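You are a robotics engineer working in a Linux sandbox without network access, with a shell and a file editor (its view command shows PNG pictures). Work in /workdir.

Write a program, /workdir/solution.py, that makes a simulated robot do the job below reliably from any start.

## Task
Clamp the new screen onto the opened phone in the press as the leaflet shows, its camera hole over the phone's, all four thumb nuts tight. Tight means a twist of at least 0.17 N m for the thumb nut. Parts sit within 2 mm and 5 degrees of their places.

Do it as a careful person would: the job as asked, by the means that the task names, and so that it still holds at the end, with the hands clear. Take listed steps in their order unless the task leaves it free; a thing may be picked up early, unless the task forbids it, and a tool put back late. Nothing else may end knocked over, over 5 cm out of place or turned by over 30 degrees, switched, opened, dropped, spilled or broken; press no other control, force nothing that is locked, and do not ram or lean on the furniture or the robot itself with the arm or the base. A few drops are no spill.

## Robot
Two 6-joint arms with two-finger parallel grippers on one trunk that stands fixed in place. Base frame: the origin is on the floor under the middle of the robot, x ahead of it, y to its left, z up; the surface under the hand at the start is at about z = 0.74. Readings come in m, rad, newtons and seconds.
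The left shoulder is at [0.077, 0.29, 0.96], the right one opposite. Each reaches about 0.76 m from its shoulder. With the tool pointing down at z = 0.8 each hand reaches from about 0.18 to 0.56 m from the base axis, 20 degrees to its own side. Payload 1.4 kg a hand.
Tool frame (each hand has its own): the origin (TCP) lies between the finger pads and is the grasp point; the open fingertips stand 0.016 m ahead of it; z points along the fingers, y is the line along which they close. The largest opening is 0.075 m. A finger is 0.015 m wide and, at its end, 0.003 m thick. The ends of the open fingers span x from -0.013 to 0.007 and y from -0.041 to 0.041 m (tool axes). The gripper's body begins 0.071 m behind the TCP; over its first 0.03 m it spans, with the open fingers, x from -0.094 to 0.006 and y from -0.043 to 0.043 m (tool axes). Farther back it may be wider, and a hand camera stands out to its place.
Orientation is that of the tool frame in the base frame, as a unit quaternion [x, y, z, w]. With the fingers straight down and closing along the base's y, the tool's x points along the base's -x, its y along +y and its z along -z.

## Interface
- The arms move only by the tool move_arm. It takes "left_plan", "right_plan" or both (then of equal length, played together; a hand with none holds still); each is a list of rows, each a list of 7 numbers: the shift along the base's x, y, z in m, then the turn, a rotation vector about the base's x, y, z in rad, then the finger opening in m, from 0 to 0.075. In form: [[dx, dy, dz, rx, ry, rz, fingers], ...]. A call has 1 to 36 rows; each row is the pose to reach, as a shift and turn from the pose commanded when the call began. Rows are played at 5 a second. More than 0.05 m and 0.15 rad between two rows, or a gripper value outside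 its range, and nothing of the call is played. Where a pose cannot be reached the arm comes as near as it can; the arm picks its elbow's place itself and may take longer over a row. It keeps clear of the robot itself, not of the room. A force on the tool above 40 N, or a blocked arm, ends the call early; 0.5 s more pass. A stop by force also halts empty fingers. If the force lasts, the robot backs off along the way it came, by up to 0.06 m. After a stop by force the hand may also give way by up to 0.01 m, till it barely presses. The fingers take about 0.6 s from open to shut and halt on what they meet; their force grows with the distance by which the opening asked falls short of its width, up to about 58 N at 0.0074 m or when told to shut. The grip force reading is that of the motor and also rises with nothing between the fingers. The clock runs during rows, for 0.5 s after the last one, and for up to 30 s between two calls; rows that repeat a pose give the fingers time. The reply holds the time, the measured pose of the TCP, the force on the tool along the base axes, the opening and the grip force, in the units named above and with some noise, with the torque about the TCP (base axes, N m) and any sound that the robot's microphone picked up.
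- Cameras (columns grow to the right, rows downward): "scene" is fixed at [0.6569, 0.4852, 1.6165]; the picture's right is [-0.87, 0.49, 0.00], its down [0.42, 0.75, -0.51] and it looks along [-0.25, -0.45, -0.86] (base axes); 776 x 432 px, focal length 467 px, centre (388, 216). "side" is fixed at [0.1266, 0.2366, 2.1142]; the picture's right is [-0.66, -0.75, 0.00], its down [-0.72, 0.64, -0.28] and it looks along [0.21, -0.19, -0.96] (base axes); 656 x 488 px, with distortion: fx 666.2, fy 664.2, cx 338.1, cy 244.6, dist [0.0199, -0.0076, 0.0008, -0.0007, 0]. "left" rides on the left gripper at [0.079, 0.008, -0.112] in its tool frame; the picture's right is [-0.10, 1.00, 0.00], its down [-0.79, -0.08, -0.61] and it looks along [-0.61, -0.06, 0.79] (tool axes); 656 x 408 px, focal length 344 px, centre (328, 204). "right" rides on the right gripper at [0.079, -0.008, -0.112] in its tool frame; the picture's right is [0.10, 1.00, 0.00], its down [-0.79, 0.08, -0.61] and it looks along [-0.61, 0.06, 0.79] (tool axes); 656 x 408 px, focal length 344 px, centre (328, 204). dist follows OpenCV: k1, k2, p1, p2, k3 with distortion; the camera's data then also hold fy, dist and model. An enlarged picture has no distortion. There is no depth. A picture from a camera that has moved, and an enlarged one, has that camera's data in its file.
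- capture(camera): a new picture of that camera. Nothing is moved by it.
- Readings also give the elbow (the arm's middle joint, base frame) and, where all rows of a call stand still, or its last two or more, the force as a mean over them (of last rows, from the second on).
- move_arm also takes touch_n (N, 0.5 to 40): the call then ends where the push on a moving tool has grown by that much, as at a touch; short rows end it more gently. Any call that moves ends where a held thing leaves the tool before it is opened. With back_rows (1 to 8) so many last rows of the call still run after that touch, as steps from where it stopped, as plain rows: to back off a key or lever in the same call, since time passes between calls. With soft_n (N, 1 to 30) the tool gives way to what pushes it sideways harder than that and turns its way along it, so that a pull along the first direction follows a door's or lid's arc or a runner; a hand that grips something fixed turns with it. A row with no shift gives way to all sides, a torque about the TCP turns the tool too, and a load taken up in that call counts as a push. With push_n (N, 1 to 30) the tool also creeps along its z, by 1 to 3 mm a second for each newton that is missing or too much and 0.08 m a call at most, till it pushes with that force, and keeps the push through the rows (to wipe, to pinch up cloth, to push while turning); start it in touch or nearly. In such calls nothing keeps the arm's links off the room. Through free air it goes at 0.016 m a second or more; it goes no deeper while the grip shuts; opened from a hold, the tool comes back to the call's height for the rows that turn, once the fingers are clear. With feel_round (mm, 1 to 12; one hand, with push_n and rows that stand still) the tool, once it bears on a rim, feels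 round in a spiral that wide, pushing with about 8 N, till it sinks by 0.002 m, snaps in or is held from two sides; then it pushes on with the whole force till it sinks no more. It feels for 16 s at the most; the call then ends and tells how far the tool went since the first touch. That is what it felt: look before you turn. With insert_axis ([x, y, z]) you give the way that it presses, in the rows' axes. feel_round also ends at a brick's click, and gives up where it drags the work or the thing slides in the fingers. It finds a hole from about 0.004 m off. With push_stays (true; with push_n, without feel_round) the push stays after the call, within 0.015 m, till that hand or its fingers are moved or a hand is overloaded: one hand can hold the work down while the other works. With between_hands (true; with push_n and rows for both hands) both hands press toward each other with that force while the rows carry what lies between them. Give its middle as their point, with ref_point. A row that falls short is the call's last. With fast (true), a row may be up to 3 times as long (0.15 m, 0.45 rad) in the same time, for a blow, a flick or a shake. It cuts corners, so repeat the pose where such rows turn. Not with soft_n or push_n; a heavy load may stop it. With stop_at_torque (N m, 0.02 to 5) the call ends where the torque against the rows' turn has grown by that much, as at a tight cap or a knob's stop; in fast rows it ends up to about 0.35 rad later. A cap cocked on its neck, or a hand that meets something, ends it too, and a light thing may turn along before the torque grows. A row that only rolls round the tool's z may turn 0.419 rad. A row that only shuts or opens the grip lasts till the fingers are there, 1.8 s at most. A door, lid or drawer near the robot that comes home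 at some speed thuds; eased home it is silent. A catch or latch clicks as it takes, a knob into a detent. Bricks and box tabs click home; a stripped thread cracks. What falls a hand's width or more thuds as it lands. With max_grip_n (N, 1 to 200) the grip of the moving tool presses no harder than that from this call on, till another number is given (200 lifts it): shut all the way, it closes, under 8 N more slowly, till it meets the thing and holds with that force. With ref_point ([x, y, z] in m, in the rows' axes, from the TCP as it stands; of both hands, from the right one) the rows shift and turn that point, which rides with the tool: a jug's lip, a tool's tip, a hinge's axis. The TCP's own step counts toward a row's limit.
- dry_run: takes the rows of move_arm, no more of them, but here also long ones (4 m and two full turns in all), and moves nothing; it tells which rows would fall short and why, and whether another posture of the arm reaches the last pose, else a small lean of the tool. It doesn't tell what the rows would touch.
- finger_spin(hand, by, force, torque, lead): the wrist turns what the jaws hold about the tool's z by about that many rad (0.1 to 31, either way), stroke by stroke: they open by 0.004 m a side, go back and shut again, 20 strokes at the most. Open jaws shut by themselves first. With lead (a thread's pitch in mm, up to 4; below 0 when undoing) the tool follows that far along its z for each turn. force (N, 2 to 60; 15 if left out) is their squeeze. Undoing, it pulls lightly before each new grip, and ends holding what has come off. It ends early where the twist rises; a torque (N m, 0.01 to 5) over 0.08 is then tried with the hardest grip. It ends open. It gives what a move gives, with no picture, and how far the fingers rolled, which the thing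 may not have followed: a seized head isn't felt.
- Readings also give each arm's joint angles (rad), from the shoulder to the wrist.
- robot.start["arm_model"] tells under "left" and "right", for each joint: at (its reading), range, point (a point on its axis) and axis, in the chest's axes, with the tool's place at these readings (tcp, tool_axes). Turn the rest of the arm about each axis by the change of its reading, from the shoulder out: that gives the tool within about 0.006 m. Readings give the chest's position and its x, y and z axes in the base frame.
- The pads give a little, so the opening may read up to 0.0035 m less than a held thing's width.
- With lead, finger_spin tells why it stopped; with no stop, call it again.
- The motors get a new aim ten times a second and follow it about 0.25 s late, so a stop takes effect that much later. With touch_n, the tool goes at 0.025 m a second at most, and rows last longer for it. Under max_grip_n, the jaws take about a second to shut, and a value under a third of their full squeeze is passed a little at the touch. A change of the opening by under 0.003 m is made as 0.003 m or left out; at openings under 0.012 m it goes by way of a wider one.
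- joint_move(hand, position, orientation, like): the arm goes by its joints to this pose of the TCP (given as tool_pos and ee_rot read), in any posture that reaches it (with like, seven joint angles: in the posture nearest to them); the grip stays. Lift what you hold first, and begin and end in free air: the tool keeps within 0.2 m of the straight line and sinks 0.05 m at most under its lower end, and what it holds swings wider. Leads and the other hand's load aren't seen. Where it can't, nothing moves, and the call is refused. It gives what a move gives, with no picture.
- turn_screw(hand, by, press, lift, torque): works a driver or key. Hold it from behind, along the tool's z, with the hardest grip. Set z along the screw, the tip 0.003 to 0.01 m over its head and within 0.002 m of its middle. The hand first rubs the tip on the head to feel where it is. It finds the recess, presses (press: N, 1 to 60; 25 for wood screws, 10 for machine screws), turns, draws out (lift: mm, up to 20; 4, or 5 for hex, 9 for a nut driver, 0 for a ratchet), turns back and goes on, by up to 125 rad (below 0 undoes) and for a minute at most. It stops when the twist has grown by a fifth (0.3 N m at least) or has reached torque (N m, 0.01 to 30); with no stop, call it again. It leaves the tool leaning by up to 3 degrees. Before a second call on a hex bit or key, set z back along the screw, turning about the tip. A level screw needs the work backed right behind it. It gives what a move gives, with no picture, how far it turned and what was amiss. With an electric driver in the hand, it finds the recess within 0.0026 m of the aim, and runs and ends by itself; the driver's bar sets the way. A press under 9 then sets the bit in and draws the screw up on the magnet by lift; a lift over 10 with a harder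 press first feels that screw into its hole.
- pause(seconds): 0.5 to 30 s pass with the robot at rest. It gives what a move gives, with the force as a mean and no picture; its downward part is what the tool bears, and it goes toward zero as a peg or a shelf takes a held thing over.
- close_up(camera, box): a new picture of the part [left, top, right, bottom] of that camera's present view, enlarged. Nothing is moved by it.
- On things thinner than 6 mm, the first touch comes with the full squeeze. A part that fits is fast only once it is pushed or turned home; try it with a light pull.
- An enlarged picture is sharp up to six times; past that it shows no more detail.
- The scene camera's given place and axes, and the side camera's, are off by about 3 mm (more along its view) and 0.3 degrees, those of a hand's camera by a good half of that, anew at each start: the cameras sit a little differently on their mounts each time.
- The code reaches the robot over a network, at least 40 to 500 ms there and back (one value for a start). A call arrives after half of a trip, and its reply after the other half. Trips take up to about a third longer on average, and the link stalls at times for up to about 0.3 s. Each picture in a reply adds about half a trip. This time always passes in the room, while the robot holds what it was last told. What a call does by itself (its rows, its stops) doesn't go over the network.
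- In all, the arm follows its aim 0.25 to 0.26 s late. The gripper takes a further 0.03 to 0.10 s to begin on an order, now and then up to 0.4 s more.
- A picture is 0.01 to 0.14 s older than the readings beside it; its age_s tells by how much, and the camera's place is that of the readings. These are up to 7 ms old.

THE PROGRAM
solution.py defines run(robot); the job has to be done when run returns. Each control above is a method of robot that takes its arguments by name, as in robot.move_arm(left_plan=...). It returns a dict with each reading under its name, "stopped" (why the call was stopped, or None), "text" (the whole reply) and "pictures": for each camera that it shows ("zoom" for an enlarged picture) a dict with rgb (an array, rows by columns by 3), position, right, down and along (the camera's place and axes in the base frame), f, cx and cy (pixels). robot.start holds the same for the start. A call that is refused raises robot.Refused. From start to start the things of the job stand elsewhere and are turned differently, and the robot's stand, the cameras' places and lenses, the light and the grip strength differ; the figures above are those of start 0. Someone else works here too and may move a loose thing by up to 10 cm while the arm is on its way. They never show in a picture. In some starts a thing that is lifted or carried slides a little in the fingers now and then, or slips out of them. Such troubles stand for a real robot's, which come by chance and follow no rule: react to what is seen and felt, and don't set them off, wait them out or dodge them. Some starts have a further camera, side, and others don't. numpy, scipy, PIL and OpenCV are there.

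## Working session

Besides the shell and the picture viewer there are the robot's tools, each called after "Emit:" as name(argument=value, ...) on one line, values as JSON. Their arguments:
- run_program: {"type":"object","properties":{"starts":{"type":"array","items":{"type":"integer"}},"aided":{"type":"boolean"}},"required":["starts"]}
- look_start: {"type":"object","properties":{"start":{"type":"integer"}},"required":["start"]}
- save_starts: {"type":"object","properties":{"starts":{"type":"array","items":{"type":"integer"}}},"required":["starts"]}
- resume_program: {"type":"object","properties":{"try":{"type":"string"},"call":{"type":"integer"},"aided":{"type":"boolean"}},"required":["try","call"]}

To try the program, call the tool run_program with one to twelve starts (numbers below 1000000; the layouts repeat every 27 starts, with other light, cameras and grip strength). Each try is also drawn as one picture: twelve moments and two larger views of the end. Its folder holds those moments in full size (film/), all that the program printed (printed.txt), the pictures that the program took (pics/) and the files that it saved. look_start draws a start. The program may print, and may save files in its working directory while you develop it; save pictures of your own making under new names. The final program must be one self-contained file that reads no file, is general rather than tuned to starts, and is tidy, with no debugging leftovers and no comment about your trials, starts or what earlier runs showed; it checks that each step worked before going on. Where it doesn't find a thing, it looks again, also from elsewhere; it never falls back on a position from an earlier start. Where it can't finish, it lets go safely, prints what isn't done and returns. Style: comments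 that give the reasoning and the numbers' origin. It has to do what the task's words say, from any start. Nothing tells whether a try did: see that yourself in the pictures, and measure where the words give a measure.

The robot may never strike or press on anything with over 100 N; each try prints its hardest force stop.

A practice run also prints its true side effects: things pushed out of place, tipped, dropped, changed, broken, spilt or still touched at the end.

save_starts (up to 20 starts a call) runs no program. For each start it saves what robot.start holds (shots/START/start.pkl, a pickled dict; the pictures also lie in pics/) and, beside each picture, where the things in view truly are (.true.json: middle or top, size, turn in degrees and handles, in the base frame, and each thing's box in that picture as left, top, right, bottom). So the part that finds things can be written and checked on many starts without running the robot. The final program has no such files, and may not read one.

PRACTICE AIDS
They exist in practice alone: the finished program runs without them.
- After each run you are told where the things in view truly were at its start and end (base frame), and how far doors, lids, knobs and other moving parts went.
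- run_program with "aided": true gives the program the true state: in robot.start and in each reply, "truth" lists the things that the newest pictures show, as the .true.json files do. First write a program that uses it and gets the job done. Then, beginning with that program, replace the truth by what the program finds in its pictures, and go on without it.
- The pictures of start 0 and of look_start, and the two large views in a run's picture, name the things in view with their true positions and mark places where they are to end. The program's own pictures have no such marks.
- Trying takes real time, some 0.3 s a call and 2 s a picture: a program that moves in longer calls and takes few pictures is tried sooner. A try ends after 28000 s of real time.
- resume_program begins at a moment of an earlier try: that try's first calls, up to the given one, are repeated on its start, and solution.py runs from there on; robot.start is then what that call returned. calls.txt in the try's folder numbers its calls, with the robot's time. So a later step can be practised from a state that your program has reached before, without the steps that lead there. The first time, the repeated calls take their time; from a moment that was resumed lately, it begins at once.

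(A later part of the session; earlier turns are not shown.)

```bash
cd /workdir; cat src/d_arm.py src/e_bench.py
```

```text
# ----------------------------------------------------------------------------------------------------- arms

# The links as robot.start["arm_model"] gives them.  The joints are counted here as: swing about the vertical,
# upper arm from the vertical, elbow, wrist pitch, wrist yaw, roll.
SHOULDER, SHOULDER_AHEAD = np.array([.06, .30, 0]), .02      # from the chest; the right one is mirrored
UPPER_ARM, FOREARM, FOREARM_BEND, WRIST = .264, np.hypot(.245, .06), np.arctan2(.06, .245), .074
HAND = np.array([.044, 0, .1663])                            # from the wrist's yaw axis to the TCP, tool axes
DOWN = np.diag([-1., 1, -1])                                 # fingers straight down, closing along y
# The joints' ranges.  The elbow is straight at 0.24 rad, but near there a millimetre of reach takes a large turn.
LOWEST = np.array([-1.5, -1.5, .50, -1.53, -1.53, -2.05])
HIGHEST = np.array([1.5, 2.0, 3.0, 1.53, 1.53, 2.05])
# A link stays behind its motor by the gear's play, and the motor behind its aim because of friction.  These are
# the lags that slow moves to and fro show in the readings and in the hand's pictures, in rad.
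PLAY = np.array([2.6, 1, 0, 0, .9, .5]) * 1e-3
LAG = np.array([4.7, 17.5, 8, 5.7, 7.5, 8]) * 1e-3 + PLAY
STIFFNESS = np.array([80, 80, 80, 10, 10, 10])               # N m per rad: a newton bends the arm by 3 to 6 mm
# Frequencies of waves from which any error can be built that changes smoothly over about 0.7 rad of the joints.
WAVES = np.random.default_rng(0).normal(size=(6, 24)) / .7
SIGHT = turn([0, -34 * DEG, 0])                              # tool axes turned so that z runs from the camera to the TCP
WIDE_OPEN = 75 * MM
# Balls round the fingers, the gripper's body and the camera, as x, y, z in the tool's frame and radius.
HAND_BALLS = [(0, 0, -.01, .05), (-.044, 0, -.085, .095), (.085, 0, -.12, .04)]
BEAM = np.array([.16, .43, .86])                             # front upper corner of the robot's body, mapped with dry_run
FINGERTIP, HALF_TIP = 15 * MM, 6 * MM                        # the tip's flat end: how far ahead, half its width


def leaning(yaw, lean):
    """Tool axes with the fingers leaning from straight down toward the heading `yaw`."""
    return turn([0, 0, yaw]) @ turn([0, -lean, 0]) @ DOWN


def fingers(opening, cue=None):
    """The two fingers, each as its tip and its root, as measured in the hand cameras' pictures."""
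    # Cross-sections: z, then x of the front and back edge, then the thickness at the front and back edge.
    sections = [(14.8, -5.7, 5.9, 2.2, 2.8), (-10, -25.6, 5.3, 3, 7.7), (-60, -66, 11, 6, 28)]
    return [Solid([(x, side * (opening / MM / 2 + y), z) for z, front, back, thin, thick in sections[k:k + 2]
                   for x, y in [(front, 0), (front, thin), (back, 0), (back, thick)]], cue=None if k else cue)
            for side in (1, -1) for k in (0, 1)]


GRIPPER_BODY = [slab(106, 128, -100, -58, at=(-41, 0))]
HAND_CAMERA = [slab(32, 42, -136, -104, at=(85, 0))]
FINGER_SKIN, BODY_SKIN = skin(fingers(2 * MM), 4 * MM), skin(GRIPPER_BODY + HAND_CAMERA, 9 * MM)


def hand_skin(opening):
    """Points all over the hand, in the tool's frame."""
    return np.vstack([FINGER_SKIN + np.sign(FINGER_SKIN) * [0, opening / 2 - MM, 0], BODY_SKIN])


class Arm:
    """One arm.  Poses that it is given are true ones; it learns from its camera how they differ from its readings."""

    def __init__(self, robot, hand):
        self.robot, self.hand, self.side = robot, hand, 1 if hand == 'left' else -1
        self.base = np.array(robot.start['chest position']) + SHOULDER * [1, self.side, 1]
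        self.motors, self.slack = None, np.zeros(6)
        self.note(robot.start)
        self.aim, self.opening, self.told_opening = self.read, WIDE_OPEN, WIDE_OPEN
        self.sag, self.yielding = np.zeros(6), np.zeros(6)
        self.given_lens = self.lens = self.read.inv() @ given_pose(robot.start['pictures'][hand])
        count = self.causes(self.read).shape[1]
        self.belief, self.doubt, self.latest = np.zeros(count), np.eye(count), np.zeros(6)
        self.load = self.grip = None        # the thing in the fingers, and its pose in the tool's frame

    def note(self, reply):
        """Takes in the readings; the pose is corrected for the play, which follows from how the motors moved."""
        told = Pose(reply[self.hand + '_tool_pos'], Rotation.from_quat(reply[self.hand + '_ee_rot']).as_matrix())
        before, self.motors = self.motors, self.joints(told)
        if before is not None:
            self.slack = np.clip(self.slack + before - self.motors, -PLAY, PLAY)
        self.read = told.moved(self.pose_at(self.motors + self.slack).minus(self.pose_at(self.motors)))
        self.width = reply[self.hand + '_gripper_width']
        self.force, self.torque = np.array(reply[self.hand + '_ft_force']), np.array(reply[self.hand + '_ft_torque'])

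    # Kinematics, in terms of the readings.

    def joints(self, pose):
        """The joint angles for a tool pose or an array of them; what is too far off is drawn toward the shoulder."""
        x, y, z = np.moveaxis(pose.p - pose.R @ HAND - self.base, -1, 0)
        swing, axes = np.arctan2(y, x), pose.R @ DOWN
        ahead = np.cos(swing) * axes[..., 0, 2] + np.sin(swing) * axes[..., 1, 2]
        across = np.cos(swing)[..., None] * axes[..., 1, :] - np.sin(swing)[..., None] * axes[..., 0, :]
        pitch = np.arctan2(ahead, axes[..., 2, 2])
        r, h = np.hypot(x, y) - SHOULDER_AHEAD + WRIST * np.sin(pitch), z + WRIST * np.cos(pitch)
        bend = np.arccos(np.clip((r * r + h * h - UPPER_ARM ** 2 - FOREARM ** 2) / (2 * UPPER_ARM * FOREARM), -1, .985))
        upper = np.arctan2(r, h) - np.arctan2(FOREARM * np.sin(bend), UPPER_ARM + FOREARM * np.cos(bend))
        return np.stack([swing, upper, bend + FOREARM_BEND, pitch + np.pi - upper - bend - FOREARM_BEND,
                         -np.arcsin(np.clip(across[..., 2], -1, 1)), np.arctan2(across[..., 0], across[..., 1])], -1)

    def pose_at(self, joints):
        swing, upper, elbow, wrist, yaw, roll = joints
        fore, pitch = upper + elbow - FOREARM_BEND, upper + elbow + wrist - np.pi
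        r = SHOULDER_AHEAD + UPPER_ARM * np.sin(upper) + FOREARM * np.sin(fore) - WRIST * np.sin(pitch)
        h = UPPER_ARM * np.cos(upper) + FOREARM * np.cos(fore) - WRIST * np.cos(pitch)
        R = turn([0, 0, swing]) @ turn([0, pitch, 0]) @ turn([yaw, 0, 0]) @ turn([0, 0, roll]) @ DOWN
        return Pose(self.base + [r * np.cos(swing), r * np.sin(swing), h] + R @ HAND, R)

    def strain(self, read):
        """How ill a pose suits fine work: near 0 with a bent elbow, 3 at the limit of reach, infinite beyond."""
        joints = self.joints(read)
        slack = np.minimum(joints - LOWEST, HIGHEST - joints).min(-1)
        for *middle, radius in HAND_BALLS:
            slack = slack * (np.linalg.norm(np.maximum(abs(read.p + read.R @ middle) - BEAM, 0), axis=-1) > radius)
        return np.where(slack > 0, 2 * np.exp((LOWEST[2] - joints[..., 2]) / .25) + 2.5 * np.exp(-slack / .08), np.inf)

    # The difference between the true pose and the reading, learnt with a Kalman filter.

    def causes(self, read):
        """How unknowns of size one make up that difference at a reading.

        One part is fixed in the room (it includes the scene camera's error, up to 20 mm on the table), one turns
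        with the tool, and one changes with the posture.  Together they are "some mm and 2 to 6 degrees"."""
        phases = self.joints(read) @ WAVES
        posture = np.r_[np.cos(phases), np.sin(phases)] / np.sqrt(len(phases))
        return np.hstack([spread(np.array([9, 9, 4]), 1.5), spread(3, 1.8, read.R), np.kron(posture, spread(3.5, 1))])

    def learn(self, true, covariance):
        """Takes in a sighting of the true pose.  What it leaves unexplained (play, load) holds till the next long move."""
        causes, error = self.causes(self.read), true.minus(self.read)
        noise = 4 * covariance + spread(1.2, .3) ** 2
        gain = np.linalg.solve(causes @ self.doubt @ causes.T + noise, causes @ self.doubt).T
        self.belief = self.belief + gain @ (error - causes @ self.belief)
        self.doubt = self.doubt - gain @ causes @ self.doubt
        self.latest = error - causes @ self.belief

    @property
    def pose(self):
        return self.read.moved(self.causes(self.read) @ self.belief + self.latest)

    def reading_for(self, pose):
        read = pose
        for _ in range(2):
            read = pose.moved(-self.causes(read) @ self.belief - self.latest)
        return read

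    # Motion.

    def play(self, aims, **options):
        """Plays aims (in terms of the readings) as rows, in as many calls as that takes.

        Returns False where the torque asked for in the options has ended it."""
        steps = [self.aim] * 2 * (self.opening != self.told_opening)      # rows that stand still wait for the fingers
        self.told_opening, speed = self.opening, 3 if options.get('fast') else 1
        for before, aim in zip([self.aim] + aims, aims):
            change = aim.minus(before) / speed
            count = int(max(np.linalg.norm(change[:3]) / .049, np.linalg.norm(change[3:]) / .147)) + 1
            steps += [before.moved(change * speed * (k + 1) / count) for k in range(count)]
        for k in range(0, len(steps), 36):
            rows = [[*map(float, aim.minus(self.aim)), float(self.opening)] for aim in steps[k:k + 36]]
            reply = self.robot.move_arm(**{self.hand + '_plan': rows}, **options)
            self.note(reply)
            self.aim = steps[k + len(rows) - 1]
            if reply['stopped']:
                self.aim = self.read            # after a stop the robot holds the pose that it got to
                if 'stop_at_torque' in options and 'torque' in reply['stopped']:
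                    return False
                raise Trouble(f'the {self.hand} arm stopped: {reply["stopped"]}')
            if 'out of reach' in reply['text']:
                # The robot has chosen some pose nearby.  The next rows count from that, so it is given a known one.
                self.aim = self.pose_at(self.joints(self.read) + self.sag)
                self.note(self.robot.joint_move(hand=self.hand, position=self.aim.p.tolist(),
                                                orientation=Rotation.from_matrix(self.aim.R).as_quat().tolist(),
                                                like=list(reply[self.hand + '_joint angles'])))
                if steps[k + 36:]:
                    raise Trouble(f'the {self.hand} arm does not reach that far')
        return True

    def slopes(self, joints):
        """How the tool's pose changes with each joint."""
        pose = self.pose_at(joints)
        return np.array([self.pose_at(joints + nudge).minus(pose) / 1e-5 for nudge in 1e-5 * np.eye(6)])

    def steer(self, targets, push=None, learning=.4, **options):
        """Takes the joints through the targets, with each aim ahead of its target by the joint's lag.

        For a `push` (a force at the TCP) the aims go farther, by as much as the joints will yield to it.
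        In free air, what remains of a joint's miss is sag, and `learning` of it is made up for from then on."""
        before = self.yielding * (push is not None)
        self.yielding = np.zeros(6) if push is None else self.slopes(targets[-1])[:, :3] @ push / STIFFNESS
        path = np.array([self.joints(self.read)] + targets) + np.linspace(before, self.yielding, len(targets) + 1)
        ways = np.tanh(np.diff(path, axis=0) / .0015)
        aims = np.clip(path[1:] + LAG * ways + self.sag, LOWEST - [0, 0, .2, 0, 0, 0], HIGHEST)
        whole = self.play([self.pose_at(joints) for joints in aims], **options)
        if push is None:
            miss, stuck = targets[-1] - self.joints(self.read), LAG * (1 - abs(ways[-1]))
            self.sag = np.clip(self.sag + learning * (miss - np.clip(miss, -stuck, stuck)), -.06, .06)
        return whole

    def line(self, start, end, step):
        """Poses from `start` to `end`, about `step` apart at the most and closer near the ends.

        They go round the shoulder, and heading and tilt change separately, so that a held part stays level."""
        def parts(pose):
            x, y, z = pose.p - self.base
            swing, tilt = np.arctan2(y, x), unturn(turn([0, 0, -pose.heading]) @ pose.R @ DOWN)
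            return np.r_[swing, np.hypot(x, y), z, wrap(pose.heading - swing), tilt]

        def whole(swing, radius, z, heading, *tilt):
            return Pose(self.base + [radius * np.cos(swing), radius * np.sin(swing), z],
                        turn([0, 0, swing + heading]) @ turn(tilt) @ DOWN)

        first, change = parts(start), parts(end) - parts(start)
        # A turn counts as the way of a point 0.2 m from its axis.
        count = int(1.3 * max(np.linalg.norm(end.p - start.p), .2 * np.linalg.norm(change[3:])) / step) + 1
        shares = np.arange(1, count + 1) / count
        return [whole(*first + change * share) for share in shares - np.sin(2 * np.pi * shares) / 18]

    def move(self, *poses, step=.03, push=None, **options):
        reads = [self.read] + [self.reading_for(pose) for pose in poses]
        return self.steer([np.clip(self.joints(read), LOWEST - .1, HIGHEST) for start, end in zip(reads, reads[1:])
                           for read in self.line(start, end, step)], push, **options)

    def settle(self, pose, within, rise=.7):
        """Corrects the pose till the reading is `within` that distance; an error in height counts `rise` times.

        Each correction scatters by up to a millimetre, so this is repeated till one is good enough."""
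        goal, weights, sag = self.reading_for(pose), np.array([1, 1, rise, .06, .06, .1]), self.sag
        for _ in range(8):
            miss, joints = weights * goal.minus(self.read), self.joints(self.read)
            if np.linalg.norm(miss) < within:
                break
            # Small corrections go to the wrist: the swing has play, and shoulder and elbow stick most.
            slopes, reluctance = weights * self.slopes(joints), np.diag([.04, .06, .06, .02, .01, .01]) ** 2
            self.steer([joints + np.linalg.solve(slopes @ slopes.T + reluctance, slopes @ miss)], learning=.6)
        self.sag = sag + .3 * (self.sag - sag)          # most of what was made up for here was scatter

    def touch_down(self, pose):
        """Lowers the tool to a pose where it meets something, and presses lightly.  True if it got there."""
        self.move(pose, step=.004, push=np.zeros(3))
        for force in (1.5, 3):
            self.move(pose, push=np.array([0, 0, -force]))
            if self.pose.p[2] < pose.p[2] + 1 * MM:
                break
        return self.pose.p[2] < pose.p[2] + 2 * MM

    def jiggle(self, pose):
        """Presses lightly down while pushing and twisting to all sides, for a part that hangs on an edge."""
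        for k in range(6):
            aside = np.array([np.cos(2.5 * k), np.sin(2.5 * k)])
< truncated lines 242-265 >
...ORK_AREA = (.20, -.55), (.74, .55)       # the part of the table that the arms can work on
# The share of its outline that has to show for a thing to count as found anywhere, and as seen where it is
# expected.  A thing in full view gives 0.8 to 1; the best match in clutter gives up to 0.7.
FOUND, SEEN = .75, .60
SURE = 1.3                                # the merit (see judge) that clutter does not reach; a thing in full view has 1.4 to 1.9

# How a thing may lie: its lift off the ground (mm), the doubts in its place (mm) and turn (degrees), the draws
# that a search needs for them, and a handicap, since with more freedom a fit is always a little better.
LIES = {'standing': (0, (4, 4, .2), (.1, .1, 3), 60, 0),
        'flat': (0, (4, 4, 1.5), (1, 1, 3), 60, 0),
        'propped': (8, (4, 4, 7), (5, 5, 3), 120, .08),
        'leaning': (20, (10, 10, 12), (22, 22, 7), 1500, .12),
        'tumbled': (0, (4, 4, 3), (12, 12, 15), 16, .06)}


class Thing(Body):
    def __init__(self, kind, pose):
        super().__init__(MODELS[kind], pose)
        self.kind, self.seat = kind, pose if kind == 'bed' else None      # the seat is its pose once it is in the press
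        self.low = np.min([solid.low for solid in self.solids], 0)
        self.high = np.max([solid.high for solid in self.solids], 0)

    @property
    def askew(self):
        """Whether it has fallen so that it leans or lies wrong way up; on the phone the screen may tilt by 12 degrees."""
        return self.pose.tilt > 15 * DEG

    def loosen(self, shift, angle):
        """Lets fit() move the thing that far (mm, degrees) on its support."""
        if self.kind == 'bed':              # all else is measured from it
            return self.expect(self.pose)
        if self.seat:                       # guides and studs hold it there, but a nut goes down as it is turned
            rise = shift if self.kind == 'nut' else .2
            return self.expect(self.seat, spread(np.array([.4, .4, rise]), np.array([.1, .1, .2])))
        yaw = .01 if self.kind == 'nut' else angle
        if self.askew:
            return self.expect(self.pose, spread(shift, np.array([2 * angle, 2 * angle, yaw]), self.pose.R))
        # Trays and nuts stand flat; the flat parts may lie on an edge or on each other.
        rise, tilt = (.3, .1) if self.kind in ('nut', 'parts tray', 'phone tray') else (.7 * shift, angle)
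        self.expect(self.pose, spread(np.array([shift, shift, rise]), np.array([tilt, tilt, yaw])))


class Bench:
    """What is known of the things on the table, and the ways of looking at them."""

    def __init__(self, robot):
        self.robot, self.things = robot, []
        self.upset = set()                  # the kinds of which one may have fallen
        self.hunches = []                   # what searches have come upon: merit, view and thing
        self.arms = [Arm(robot, 'left'), Arm(robot, 'right')]
        self.scene_camera = Body([], given_pose(robot.start['pictures']['scene']))

    def all(self, kind):
        return [thing for thing in self.things if thing.kind == kind]

    def seated(self, kind):
        return [thing for thing in self.all(kind) if thing.seat]

    def loose(self, kind):
        for thing in self.all(kind):
            if not thing.seat:
                return thing
        raise Trouble(f'no camera shows a loose {kind}')

    def resting(self):
        return [thing for thing in self.things if all(thing is not arm.load for arm in self.arms)]

    @property
    def bed(self):
        if not self.all('bed'):
            raise Trouble('no camera shows the press')
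        return self.all('bed')[0]

    def zoom(self, view, points, margin, most):
        """A new picture of the part of a view that holds the points, enlarged `most` times at the most."""
        pixels = np.clip(view.project(points)[0], 0, view.size)
        half = view.size / 2 * np.clip(((np.ptp(pixels, axis=0) + 2 * margin) / view.size).max(), 1 / most, 1)
        middle = np.clip((pixels.min(0) + pixels.max(0)) / 2, half, view.size - half)
        box = [float(edge) for edge in (*(middle - half), *(middle + half))]
        return View(self.robot.close_up(camera=view.name, box=box)['pictures']['zoom'], view.mount, view.lens)

    # Finding things anywhere on the table.

    def scene_view(self):
        return View(self.robot.capture(camera='scene')['pictures']['scene'], self.scene_camera, name='scene')

    def hand_view(self, arm):
        picture = self.robot.capture(camera=arm.hand)['pictures'][arm.hand]
        return View(picture, Body([], arm.pose), arm.lens, arm.hand)

    def enlarge(self, view, kind, pose):
        """A new, enlarged picture of where a thing may lie."""
        radius = max(solid.radius for solid in MODELS[kind]) + .02
        ring = pose.p + radius * np.array([[np.cos(a), np.sin(a), 0] for a in np.arange(8) * np.pi / 4])
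        return self.zoom(view, np.vstack([ring, ring + [0, 0, .03]]), 0, 6 if view.name == 'scene' else 2)

    def floor(self, eye, point, fallen):
        """The height at which the line of sight through a point meets the mat, a tray's floor or the press, or
        for a thing that has `fallen`, any other flat part."""
        ray = np.array([point - eye])
        hits = [solid.entry(thing.pose.inv()(eye), ray @ thing.pose.R)[0] for thing in self.things for solid in thing.solids
                if (fallen or thing.seat or 'tray' in thing.kind) and solid.hard and min((solid.high - solid.low)[:2]) > .055]
        return max(TABLE, eye[2] + ray[0, 2] * min(hits, default=np.inf))

    def judge(self, view, kind, guess, lie):
        """Fits a thing that seems to be at `guess` and to lie in one of the LIES; returns the merit (0 to 2), and the thing."""
        lift, shift, angle, draws, handicap = LIES[lie]
        eye, sight = view.pose.p, guess.p - view.pose.p
        lowest = min(guess(solid.points)[:, 2].min() for solid in MODELS[kind])
        z = self.floor(eye, guess.p, kind in self.upset) + lift * MM + guess.p[2] - lowest if kind in HOLDS else TABLE
        thing = Thing(kind, Pose(eye + sight * (z - eye[2]) / sight[2], guess.R))
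        thing.expect(thing.pose, spread(np.array(shift), np.array(angle)))
        pixel = np.linalg.norm(sight) / view.f
        # The screen is drawn 1 % nearer, so that it hides the phone under it even if its height is misjudged.
        others = [Body(other.solids, Pose(other.pose.p + .01 * (eye - other.pose.p) * (other.kind == 'screen'), other.pose.R))
                  for other in self.resting() if 'tray' not in other.kind]
        seek(view, thing, [thing], others, min(pixel / (1.2 * MM), 1), draws)
        outline = fit(view, [thing], others, (3, 1.5))
        thing.presence = presence(outline, [thing], outline.whole / 3 * (kind != 'plate'))
        return thing.presence + support(outline, [thing]) - handicap, thing

    def identify(self, view, kind, guess):
        """The best that judge() gives for the ways in which a thing may be turned and lie."""
        turns = (0, np.pi) if PERIOD[kind] > np.pi else (0, np.pi / 2) if 'tray' in kind else (0,)
        guesses = [guess @ flat(0, 0, 0, yaw) for yaw in turns]
        lies = ['propped'] + ['flat'] * (kind != 'screen') if kind in LEVELS else ['standing']
        results = [self.judge(view, kind, pose, lie) for pose in guesses for lie in lies]
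        if kind in self.upset and kind == 'nut':
            centre = Pose([0, 0, 9 * MM])
            for tilt, headings in [(180, 1), (135, 8), (90, 8), (45, 8)]:
                results += [self.judge(view, kind, guess @ centre @ flat(0, 0, 0, 2 * np.pi * k / headings)
                                       @ Pose(R=turn([0, tilt * DEG, 0])) @ centre.inv(), 'tumbled') for k in range(headings)]
        elif kind in self.upset and max(merit for merit, _ in results) < 1.6:
            results += [self.judge(view, kind, pose, 'leaning') for pose in guesses]
        return max(results, key=lambda result: result[0])

    def wanted(self, view, kind, point):
        """Whether a thing of this kind is missing, and no known thing explains what a view shows at a point."""
        taken = [(thing, .02) for thing in self.all(kind)]
        if kind == 'plate' and not self.seated('screen'):       # the phone's battery and board look like its handle
            taken += [(thing, .05) for thing in self.all('phone')]
        sight = (point - view.pose.p) / np.linalg.norm(point - view.pose.p)
        return kind in self.missing() and all(np.linalg.norm(np.cross(sight, thing.pose.p - point)) > near for thing, near in taken)

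    def find(self, view, kind):
        """Searches a view for the missing things of a kind, and checks each guess in an enlarged picture."""
        z = TABLE + {'screen': 11, 'bed': 0, 'parts tray': 0, 'phone tray': 0}.get(kind, 4) * MM
        for guess in sweep(view, MODELS[kind], *WORK_AREA, z, PERIOD[kind], COUNTS[kind] + 3):
            if self.wanted(view, kind, guess.p):
                near = self.enlarge(view, kind, guess)
                merit, thing = self.identify(near, kind, guess)
                if thing.presence > FOUND and (kind not in RIVALS or self.identify(near, RIVALS[kind], thing.pose)[0] < merit):
                    # The screen's hole is 15 % of its outline; if that may be hidden, its ends may be mixed up.
                    self.hunches.append((merit - .5 * (kind == 'screen' and thing.presence < .9), near, thing))
                    self.trust(SURE + .2)           # with that good a match, the other guesses need no check
        self.trust(SURE)

    def trust(self, least):
        """Takes the best hunches for what is missing, down to that merit."""
        for merit, view, thing in sorted(self.hunches, key=lambda hunch: -hunch[0]):
            if merit > least and self.wanted(view, thing.kind, thing.pose.p):
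                if thing.kind == 'bed':
                    # A camera's place is least certain along its view; the bed's size in the picture corrects that.
                    view.mount.expect(view.mount.pose, spread(np.array([.01, .01, 6]), .001, view.pose.R))
                    fit(view, [thing], self.resting(), (3, 1.5))
                    view.mount.doubt = None
                    # Both of the bed's ends look alike; the leaflet has the camera holes at the far one.
                    thing = Thing('bed', flat(*thing.pose.p[:2], TABLE, wrap(thing.pose.yaw, np.pi)))
                self.things.append(thing)

    def follow_bed(self, view):
        """The bed stands loose too: if it has been pushed, what is in it has gone along."""
        old = self.bed
        self.things.remove(old)
        self.find(view, 'bed')
        self.things += [old] * ('bed' in self.missing())
        for thing in self.things:
            if thing.seat and thing is not self.bed:
                thing.pose = thing.seat = self.bed.pose @ old.pose.inv() @ thing.seat

    def missing(self):
        return [kind for kind, count in COUNTS.items() if len(self.all(kind)) < count]

    def survey(self, view):
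        for kind in self.missing():
            self.find(view, kind)

    def is_seated(self, view, thing):
        """Whether a view shows a part where it belongs in the press."""
        thing.loosen(1.5, .7)
        others = [other for other in self.things if other is not thing]
        return presence(fit(self.enlarge(view, thing.kind, thing.seat), [thing], others), [thing]) > FOUND

    # Seeing where a hand is.

    def calibrate(self, arm):
        """Measures where the hand's camera sits, which is told only to 2 mm, from the fingertips in its picture."""
        picture = self.robot.close_up(camera=arm.hand, box=[164, 90, 492, 294])['pictures']['zoom']
        camera = Body([], arm.given_lens, spread(2.5, .15))
        view, tips = View(picture, camera), Body(fingers(WIDE_OPEN, 'dark'), Pose())
        seek(view, camera, [tips], draws=60)
        if support(fit(view, [tips], (), (3, 1.5, 1.5), 2), [tips]) > .4:
            arm.lens = camera.pose

    def look(self, arm, target=None, focus=(), wide=1):
        """Takes a picture from the hand and fits the held part, the hand itself and the things around it.

        The picture is enlarged on the things in `focus`.  The target is sought over a wider range than the
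        others, and everything `wide` times as far as usual.  Returns the things that show."""
        arm.wait()
        if arm.load:
            arm.load.pose = arm.pose @ arm.grip
        if focus:
            whole = View(self.robot.start['pictures'][arm.hand], Body([], arm.pose), arm.lens, arm.hand)
            view = self.zoom(whole, np.vstack([thing.pose(solid.points) for thing in focus for solid in thing.solids]), 45, 2)
        else:
            view = self.hand_view(arm)
        hand, scale = view.mount, 200 / view.f          # searches run on pictures shrunk to a focal length of 200 px
        hiding, shown = [Rider(fingers(arm.width) + GRIPPER_BODY, hand)], []
        if arm.load:
            # The fingers fix the part sideways; it can slide between them and pivot about their line.  They hide
            # a nut's width, which alone would tell its distance, so that stays as it was grasped.
            slide = np.array([2.5 * wide, .6, .1 if arm.load.kind == 'nut' else 2.5 * wide])
            arm.load.expect(hand.pose @ arm.grip, spread(slide, np.array([1, 3, 1]) * wide, hand.pose.R @ SIGHT))
            seek(view, arm.load, [arm.load], hiding, scale, 100 * wide)
            if presence(fit(view, [arm.load], hiding, (3, 1.5, 1.5)), [arm.load]) > SEEN:
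                arm.grip, shown = hand.pose.inv() @ arm.load.pose, [arm.load]
            hiding.append(Rider(arm.load.solids, hand, arm.grip))
        things = [thing for thing in self.resting() if np.linalg.norm(thing.pose.p - hand.pose.p) < .40]
        if things:
            causes = arm.causes(arm.read)
            doubt = wide * np.linalg.cholesky(causes @ arm.doubt @ causes.T + spread(1.5, .4) ** 2)
            hand.expect(hand.pose, doubt)
            for thing in things:
                thing.loosen(1.5, .7)
            seek(view, hand, things, hiding, scale, 200 * wide)
            if target:
                hand.doubt = None
                target.loosen(4 * wide, 2.5 * wide)
                seek(view, target, [target], hiding + [thing for thing in things if thing is not target], scale, 100 * wide)
                hand.doubt = doubt
            outline = fit(view, things, hiding, (4, 2, 1.5))
            if support(outline, things) > .35:          # one thing alone may fit by chance, but not all together
                arm.learn(hand.pose, hand.covariance)
                shown += [thing for thing in things if presence(outline, [thing]) > SEEN]
        for thing in things:
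            if thing not in shown:
                thing.pose = thing.prior
        if arm.load:
            arm.load.pose = arm.pose @ arm.grip
        return shown
```

```bash
cd /workdir; cat src/f_plans.py; cat src/h_job.py
```

```text
# -------------------------------------------------------------------------------------------------- planning

def grasp_pose(lean, along, tip):
    """The tool over a part: its fingertips `along` from the middle, their lowest corner `tip` above the underside."""
    return Pose([along - 10 * MM * np.sin(lean), 0, tip + FINGERTIP * np.cos(lean) + HALF_TIP * abs(np.sin(lean))],
                leaning(0, lean))


class Hold:
    """How a kind of part is taken by its sides (sizes in mm, force in N).

    The press is too far off for fingers that point straight down, so they lean, and keep that lean while they
    hold the part.  Each grasp has a cost, since a strong lean gives a poor view and an end gives a poor hold."""

    def __init__(self, kind, width, height, tip, shifts, force):
        self.width, self.height, self.tip, self.shifts, self.force = width * MM, height * MM, tip * MM, shifts, force
        self.skin = skin([solid for solid in MODELS[kind] if solid.hard], 6 * MM)
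        self.turns = [flat(0, 0, 0, yaw) for yaw in np.arange(0, 2 * np.pi - 1e-6, PERIOD[kind] or 15 * DEG)]
        choices = [(flip, lean, along) for flip in ((0, np.pi) if len(self.turns) == 1 else (0,))
                   for lean in range(0, 50, 4) for along in shifts]
        self.grasps = [flat(0, 0, 0, flip) @ grasp_pose(lean * DEG, along * MM, tip * MM) for flip, lean, along in choices]
        self.costs = np.array([(lean / 36) ** 4 + (along / 43) ** 2 for _, lean, along in choices])


LEANS = np.arange(-32, 45, 4) * DEG         # beyond these the gripper's body or its camera would meet the table
SHIFTS = (-36, -24, -12, 0, 12, 24)
HOLDS = {'pad': Hold('pad', 59.6, 8, 0, SHIFTS, 25),
         'phone': Hold('phone', 59, 9, 0, SHIFTS, 30),
         'screen': Hold('screen', 59.9, 3, 0, SHIFTS, 30),
         'plate': Hold('plate', 13.7, 36, 18, (-12, 0), 40),
         'nut': Hold('nut', 23.6, 15, 2.5, (0,), 25)}
ROOMS = {2 * MM: 2.5, 5 * MM: .7, 8 * MM: .2, 12 * MM: 0}      # free space beside the fingers, and its cost
REGRASP = 1.5                                                  # the cost of setting a part down on the way


def gap(points, things, limit=15 * MM):
    """How near the points come to the things, if nearer than `limit`."""
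    least = limit
    for thing in things:
        local = thing.pose.inv()(points)
        local = local[((local > thing.low - limit) & (local < thing.high + limit)).all(1)]
        for solid in thing.solids if len(local) else ():
            near = local[((local > solid.low - least) & (local < solid.high + least)).all(1)]
            if solid.hard and len(near):
                least = min(least, solid.distance(near).min())
    return least


def room_at(tool, hold, others):
    """The free space beside each finger; none if the hand is in the way of something.

    The fingertips are meant to end on what the part lies on, so they are tried a little higher, the more so
    where they close on a slope; and 3 mm farther ahead and back, since the camera judges that direction worst."""
    free, ahead = 0, np.cross(tool.R[:, 1], [0, 0, 3 * MM])
    if tool(BODY_SKIN)[:, 2].min() > TABLE + RIM + 3 * MM:
        for room in ROOMS:
            points = tool.raised(2 * MM + abs(tool.R[2, 1]) * (room + 3 * MM))(hand_skin(hold.width + 2 * room))
            if gap(np.vstack([points + ahead, points - ahead]), [other for other in others if 'tray' not in other.kind], MM) <= 0:
                break
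            free = room
    return free


class Stop:
    """The best way for an arm to take or leave a part at `pose` with a grasp, among the part's alike `turns`."""

    def __init__(self, arm, hold, grasp, pose, others, turns=None):
        self.cost = np.inf
        options = [(max(arm.strain(arm.reading_for((pose @ alike @ grasp).raised(lift))) for lift in (0, .03)), alike)
                   for alike in turns or hold.turns]
        for strain, alike in sorted(options, key=lambda option: option[0]):
            if strain < self.cost:
                room = room_at(pose @ alike @ grasp, hold, others)
                if room and strain + ROOMS[room] < self.cost:
                    self.cost, self.pose = strain + ROOMS[room], pose @ alike
                    self.opening = hold.width + room        # half of the room inside the fingers, half outside


def mat_spots(bench, period):
    """Poses on the free mat, which lies 0.13 to 0.38 m before the bed, turned by up to `period`."""
    return [flat(bench.bed.pose.p[0] - back, y, TABLE, yaw) for back in (.20, .24, .28)
            for y in np.arange(-.30, .31, .06) for yaw in np.arange(0, period or 1e-6, 20 * DEG)]


def plan_relief(bench, arm, kind, grasp, attitude=Pose()):
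    """The best Stop on the mat for a part that an arm holds with a grasp and is to leave in an attitude."""
    hold, others = HOLDS[kind], bench.resting()
    attitude = attitude.raised(-attitude(hold.skin)[:, 2].min())
    poses = [spot @ flat(0, 0, 0, yaw) @ attitude for spot in mat_spots(bench, 0) for yaw in np.arange(0, 360, 20) * DEG]
    tools = [pose @ grasp for pose in poses]
    costs = np.array([arm.strain(tool) + np.linalg.norm(tool.p - arm.pose.p) for tool in tools])
    if attitude.tilt > 45 * DEG:            # it will have to be turned further from there, which takes a strong lean
        costs += np.max([[arm.strain(Pose(tool.p, leaning(tool.heading, lean))) for tool in tools] for lean in LEANS[[0, -1]]], 0)
    for k in np.argsort(costs):
        if costs[k] < np.inf and gap(poses[k](hold.skin), others, .03) > .025:
            stop = Stop(arm, hold, grasp, poses[k], others, [Pose()])
            if stop.cost < np.inf:
                return stop
    raise Trouble(f'there is no room to put the {kind} down')


def askew_grasps(thing):
    """Grasps for a part that leans or has tumbled, each with its cost.

    The fingers close across it as usual, but slope a fifth less than it does.  That takes the upper finger
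    well past the edge even if the ground stops the lower one."""
    hold, gripped = HOLDS[thing.kind], thing.solids[0]
    for yaw in np.arange(0, 360, 15 if thing.kind == 'nut' else 180) * DEG:
        pose = thing.pose @ flat(0, 0, 0, yaw)
        slope = np.arcsin(pose.R[2, 1])
        axes = turn([0, 0, pose.heading]) @ turn([.8 * slope, 0, 0])
        depth = min(gripped.high[2] - gripped.centre[2], 5 * MM) + .1 * abs(slope) * hold.width
        for along in hold.shifts if thing.kind != 'nut' or abs(slope) < 8 * DEG else ():
            frame = Pose(pose([along * MM, 0, gripped.centre[2]]) - depth * axes[:, 2], axes)
            for lean in LEANS:
                yield thing.pose.inv() @ frame @ grasp_pose(lean, 0, 0), (along / 43) ** 2 + (lean - .2) ** 2


def plan_righting(bench, thing):
    """The arm, grasp and two Stops that lay a part that is askew on the mat, as nearly upright as one move can.

    It turns by the difference between two leans, 76 degrees at the most, and settles the last 15 by itself.
    So a nut that is upside down is first laid on its side."""
    hold, others = HOLDS[thing.kind], [other for other in bench.things if other is not thing]
    rests = {0: 0, 90 * DEG: 5, 180 * DEG: 10} if thing.kind == 'nut' else {0: 0}       # tilts at rest, and their costs
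    ways = []
    for grasp, cost in askew_grasps(thing):
        attitudes = [Pose(R=leaning(0, lean) @ grasp.R.T) for lean in LEANS]
        ends = [(worse + 4 * abs(attitude.tilt - tilt), attitude) for attitude in attitudes
                for tilt, worse in rests.items() if abs(attitude.tilt - tilt) < 20 * DEG]
        for arm in bench.arms if ends else ():
            start = Stop(arm, hold, grasp, thing.pose, others, [Pose()])
            end_cost, attitude = min(ends, key=lambda end: end[0])
            ways.append((cost + start.cost + end_cost, arm, grasp, start, attitude))
    if all(way[0] == np.inf for way in ways):
        raise Trouble(f'no hand gets at the fallen {thing.kind}')
    _, arm, grasp, start, attitude = min(ways, key=lambda way: way[0])
    return arm, grasp, start, plan_relief(bench, arm, thing.kind, grasp, attitude)


def plan(bench, thing, goal, aside=False):
    """The first move of the cheapest way to bring a thing to `goal`: the arm, the grasp, and its two Stops.

    Where no arm can do it in one move, or the thing has to go `aside` first, the way leads over the mat."""
    hold, others = HOLDS[thing.kind], [other for other in bench.things if other is not thing]
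    ways = [(arm, grasp) for arm in bench.arms for grasp in hold.grasps]
    starts = [Stop(arm, hold, grasp, thing.pose, others) for arm, grasp in ways]
    ends = [Stop(arm, hold, grasp, goal, others) for arm, grasp in ways]
    own = np.tile(hold.costs, 2)
    start, end = (np.array([stop.cost for stop in stops]) for stops in (starts, ends))
    spots = mat_spots(bench, PERIOD[thing.kind])
    lying = [[spot @ alike for alike in hold.turns] for spot in spots]
    p, R = np.array([[pose.p for pose in row] for row in lying]), np.array([[pose.R for pose in row] for row in lying])
    strains = np.array([arm.strain(Pose(p + R @ grasp.p, R @ grasp.R)).min(1) for arm, grasp in ways])
    strains[strains > 1] = np.inf           # there the readings' error is not yet known
    detour = np.array([np.linalg.norm(spot.p - thing.pose.p) + np.linalg.norm(spot.p - goal.p) for spot in spots])
    while True:
        # What it costs to finish from each spot: first in one move, then in one or two.
        rest = (strains + (own + end)[:, None]).min(0) + REGRASP + detour
        rest = np.minimum(rest, (strains + (own + (strains + rest).min(1))[:, None]).min(0) + REGRASP + detour)
        totals = np.c_[strains + rest, end + (np.inf if aside else 0)] + (own + start)[:, None]
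        way, spot = np.unravel_index(totals.argmin(), totals.shape)
        if totals[way, spot] == np.inf:
            raise Trouble(f'no arm can bring the {thing.kind} to its place')
        arm, grasp = ways[way]
        if spot == len(spots):
            return arm, grasp, starts[way], ends[way], True
        stop = Stop(arm, hold, grasp, spots[spot], others)
        if stop.cost < np.inf and gap(stop.pose(hold.skin), others, .03) > .025:
            return arm, grasp, starts[way], stop, False
        strains[:, spot] = np.inf


STROKE_OPENING = 37 * MM                    # between two strokes the fingers clear a nut by 6.5 mm a side
HEADINGS = np.arange(176, -177, -8) * DEG   # clockwise, as seen from above


def plan_strokes(bench, nut, longest):
    """The arm, grasp and first and last heading for a stroke that turns a nut on its stud, up to `longest` degrees."""
    others, points, strokes = [other for other in bench.things if other is not nut], hand_skin(STROKE_OPENING), []
    for arm in bench.arms:
        for lean in range(0, 50, 4):
            grasp, run = grasp_pose(lean * DEG, 0, 3.5 * MM), []
            for heading in HEADINGS:
                tool = flat(*nut.seat.p[:2], TABLE + NUT_DOWN, heading) @ grasp
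                strain = max(arm.strain(arm.reading_for(tool.raised(lift))) for lift in (0, .03))
                if strain < 1.5 and gap(tool(points), others, 3 * MM) > 2.5 * MM:
                    run = run[-(longest // 8):] + [(heading, strain)]
                    headings, strains = np.array(run).T
                    strokes.append((len(run) - 2 * (lean / 36) ** 4 - strains.max(), arm, grasp, headings[0], heading))
                else:
                    run = []
    if not any(first - last > 20 * DEG for *_, first, last in strokes):
        raise Trouble('no arm can turn a nut')
    return max(strokes, key=lambda stroke: stroke[0])[1:]


# --------------------------------------------------------------------------------------------------- the job

TRIES = 7                                   # for each step
# One nut alone would only tip the plate, so all four first go down to a third of a turn short of it.
NUT_NEAR = NUT_DOWN + .25 * MM


class Job(Handler):
    def __init__(self, robot):
        super().__init__(robot)
        self.unsighted = list(self.arms)
        self.unproved = list(range(len(STUDS)))         # the studs whose nuts are not yet known to be tight

    def stud(self, k):
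        return self.bed.pose @ Pose([*np.array(STUDS[k]) * MM, NUT_SET_ON])

    def nut_on(self, k):
        return next((nut for nut in self.seated('nut') if np.linalg.norm(nut.seat.p - self.stud(k).p) < .02), None)

    def steps(self):
        """What remains to be done, in the leaflet's order: words, method and argument."""
        nuts = list(enumerate(map(self.nut_on, range(len(STUDS)))))
        return ([(f'sighting in the {arm.hand} hand', self.sight_in, arm) for arm in self.unsighted]
                + [(f'righting the {thing.kind}', self.right, thing) for thing in self.things if thing.askew]
                + [(f'laying in the {kind}', self.stack, kind) for kind in LEVELS if not self.seated(kind)]
                + [(f'setting on nut {k + 1}', self.set_on, k) for k, nut in nuts if not nut]
                + [(f'running down nut {k + 1}', self.run_down, nut) for k, nut in nuts
                   if not nut or nut.seat.p[2] > TABLE + NUT_NEAR + .1 * MM]
                + [(f'tightening nut {k + 1}', self.tighten, k) for k in self.unproved])

    def clear_hands(self):
        for arm in self.arms:
            self.let_go(arm)
            self.park(arm)

    def take_stock(self):
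        """Finds anew all that is not in the press: with the scene camera, and what that misses from the hands."""
        self.clear_hands()
        view, handled = self.scene_view(), self.handled
        self.handled, self.hunches = None, []
        if handled:
            self.upset.add(handled.kind)
        if self.all('bed'):
            self.follow_bed(view)
        former = [thing for thing in self.things if not thing.seat or thing is handled and not self.is_seated(view, thing)]
        self.things = [thing for thing in self.things if thing not in former]
        self.survey(view)
        self.recall([thing for thing in former if thing is not handled])
        for heading in (0, -35 * DEG, 35 * DEG):
            for arm in self.arms:
                if self.missing():
                    log('scout', self.missing())  #dev
                    self.take_turn(arm)
                    self.travel(arm, Pose(arm.base * [1, 1, 0] + [.24, -.1 * arm.side, TABLE + .22], leaning(heading, 0)))
                    self.look(arm)
                    self.survey(self.scene_view())
                    self.survey(self.hand_view(arm))
        self.trust(0)
        self.recall(former)
        for k in range(len(STUDS) if self.seated('plate') else 0):
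            for nut in self.all('nut'):             # lying beside the stud, a nut would be 15 mm off
                if not nut.seat and np.linalg.norm((nut.pose.p - self.stud(k).p)[:2]) < 10 * MM:
                    nut.pose = nut.seat = self.stud(k)
        log('stock', *['%s %s' % (t.kind, pp(t.pose)) for t in self.things if not t.seat and 'tray' not in t.kind])  #dev

    def recall(self, former):
        """What is hidden now is taken to be where it was last seen; the hand looks before it touches it."""
        for thing in former:
            if thing.kind in self.missing() and all(np.linalg.norm(thing.pose.p - other.pose.p) > .02
                                                    for other in self.all(thing.kind)):
                self.things.append(thing)

    def sight_in(self, arm):
        """Learns where the hand's camera sits and how far off the readings are, at a safe height over the bed."""
        self.calibrate(arm)
        self.take_turn(arm)
        hold, over = HOLDS['pad'], self.bed.pose.raised(.045)
        grasp = min(zip(hold.grasps, hold.costs), key=lambda way: way[1] + arm.strain(over @ way[0]))[0]
        self.travel(arm, self.vantage(over @ grasp))
        self.see(arm, self.bed, zoom=False)
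        self.travel(arm, over.raised(.03) @ grasp)
        self.see(arm, self.bed)
        self.unsighted.remove(arm)

    def right(self, thing):
        arm, grasp, start, end = plan_righting(self, thing)
        log('right', thing.kind, pp(thing.pose), arm.hand, 'tool', pp(thing.pose @ grasp), 'c %.1f o%.0f' % (start.cost, start.opening / MM), '->', pp(end.pose), 'tool', pp(end.pose @ grasp), '%.1f' % end.cost)  #dev
        self.pick(arm, thing, grasp, start)
        self.put_down(arm, end)
        self.take_stock()

    def stack(self, kind):
        if kind == 'phone':
            # The screen starts on the phone or beside it.  From the mat it can be taken with the fingertips flush.
            screen = self.loose('screen')
            if gap(screen.pose(HOLDS['screen'].skin), self.all('phone tray') + self.all('phone')) < 12 * MM:
                self.bring(screen, self.bed.pose.raised(LEVELS['screen']), aside=True)
                self.take_stock()
        self.bring(self.loose(kind), self.bed.pose.raised(LEVELS[kind]))

    def set_on(self, k):
        self.bring(self.loose('nut'), self.stud(k))

    def run_down(self, nut):
        """Spins a nut down with a light grip, which slips at 0.13 N m."""
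        spanner, total = Spanner(self, nut, 160), 0
        while nut.seat.p[2] > TABLE + NUT_NEAR + .05 * MM:
            if total > 20 * np.pi or spanner.strokes > 100:
                raise Trouble('a nut does not go down its stud')
            total += spanner.stroke(2 * np.pi * (nut.seat.p[2] - TABLE - NUT_NEAR) / PITCH, True, 15, .3)[0]
        spanner.leave()

    def tighten(self, k):
        """Turns a nut till it twice holds against 0.3 N m; of that reading, up to 0.1 N m is the joints' friction."""
        spanner, total, holds = Spanner(self, self.nut_on(k), 72), 0, 0
        while holds < 2:
            if spanner.strokes > 15:
                raise Trouble('a nut does not get tight')
            angle, held = spanner.stroke(np.inf if holds == 0 else 30 * DEG, False, 55, .3)
            total, holds = total + angle, holds + 1 if held else 0
        spanner.leave()
        log('tight', k, 'after %.0f' % (total / DEG), [(t['yaw'], t['foot_top_z'][0]) for t in _truth[0] if 'nut' in t['name']])  #dev
        self.unproved.remove(k)
        if total > 45 * DEG:                # it has pressed the stack down further, which may have eased the others
            self.unproved = [(k + later) % len(STUDS) for later in range(1, len(STUDS))]

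    def work(self):
        tries, muddled = Counter(), True
        self.survey(self.scene_view())      # parked arms may hide what shows now
        while self.steps() and tries[self.steps()[0][0]] < TRIES:
            words = self.steps()[0][0]
            tries[words] += 1
            try:
                if muddled:
                    self.take_stock()
                words, method, argument = self.steps()[0]
                log('STEP', words)  #dev
                method(argument)
                self.handled, muddled = None, False
                dump(self, words.replace(' ', '_'))  #dev
            except (Trouble, self.robot.Refused) as trouble:
                log('TROUBLE')  #dev
                print(f'Trouble in {words}: {trouble}.')
                muddled = True


def run(robot):
    job = Job(robot)
    job.work()
    for _ in range(3):
        try:
            job.clear_hands()
            break
        except (Trouble, robot.Refused) as trouble:
            print(f'Trouble in clearing the hands: {trouble}.')
    left = [words for words, _, _ in job.steps()]
    print('Not done: ' + ', '.join(left) + '.' if left else 'The screen is clamped on and all four nuts are tight.')
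```

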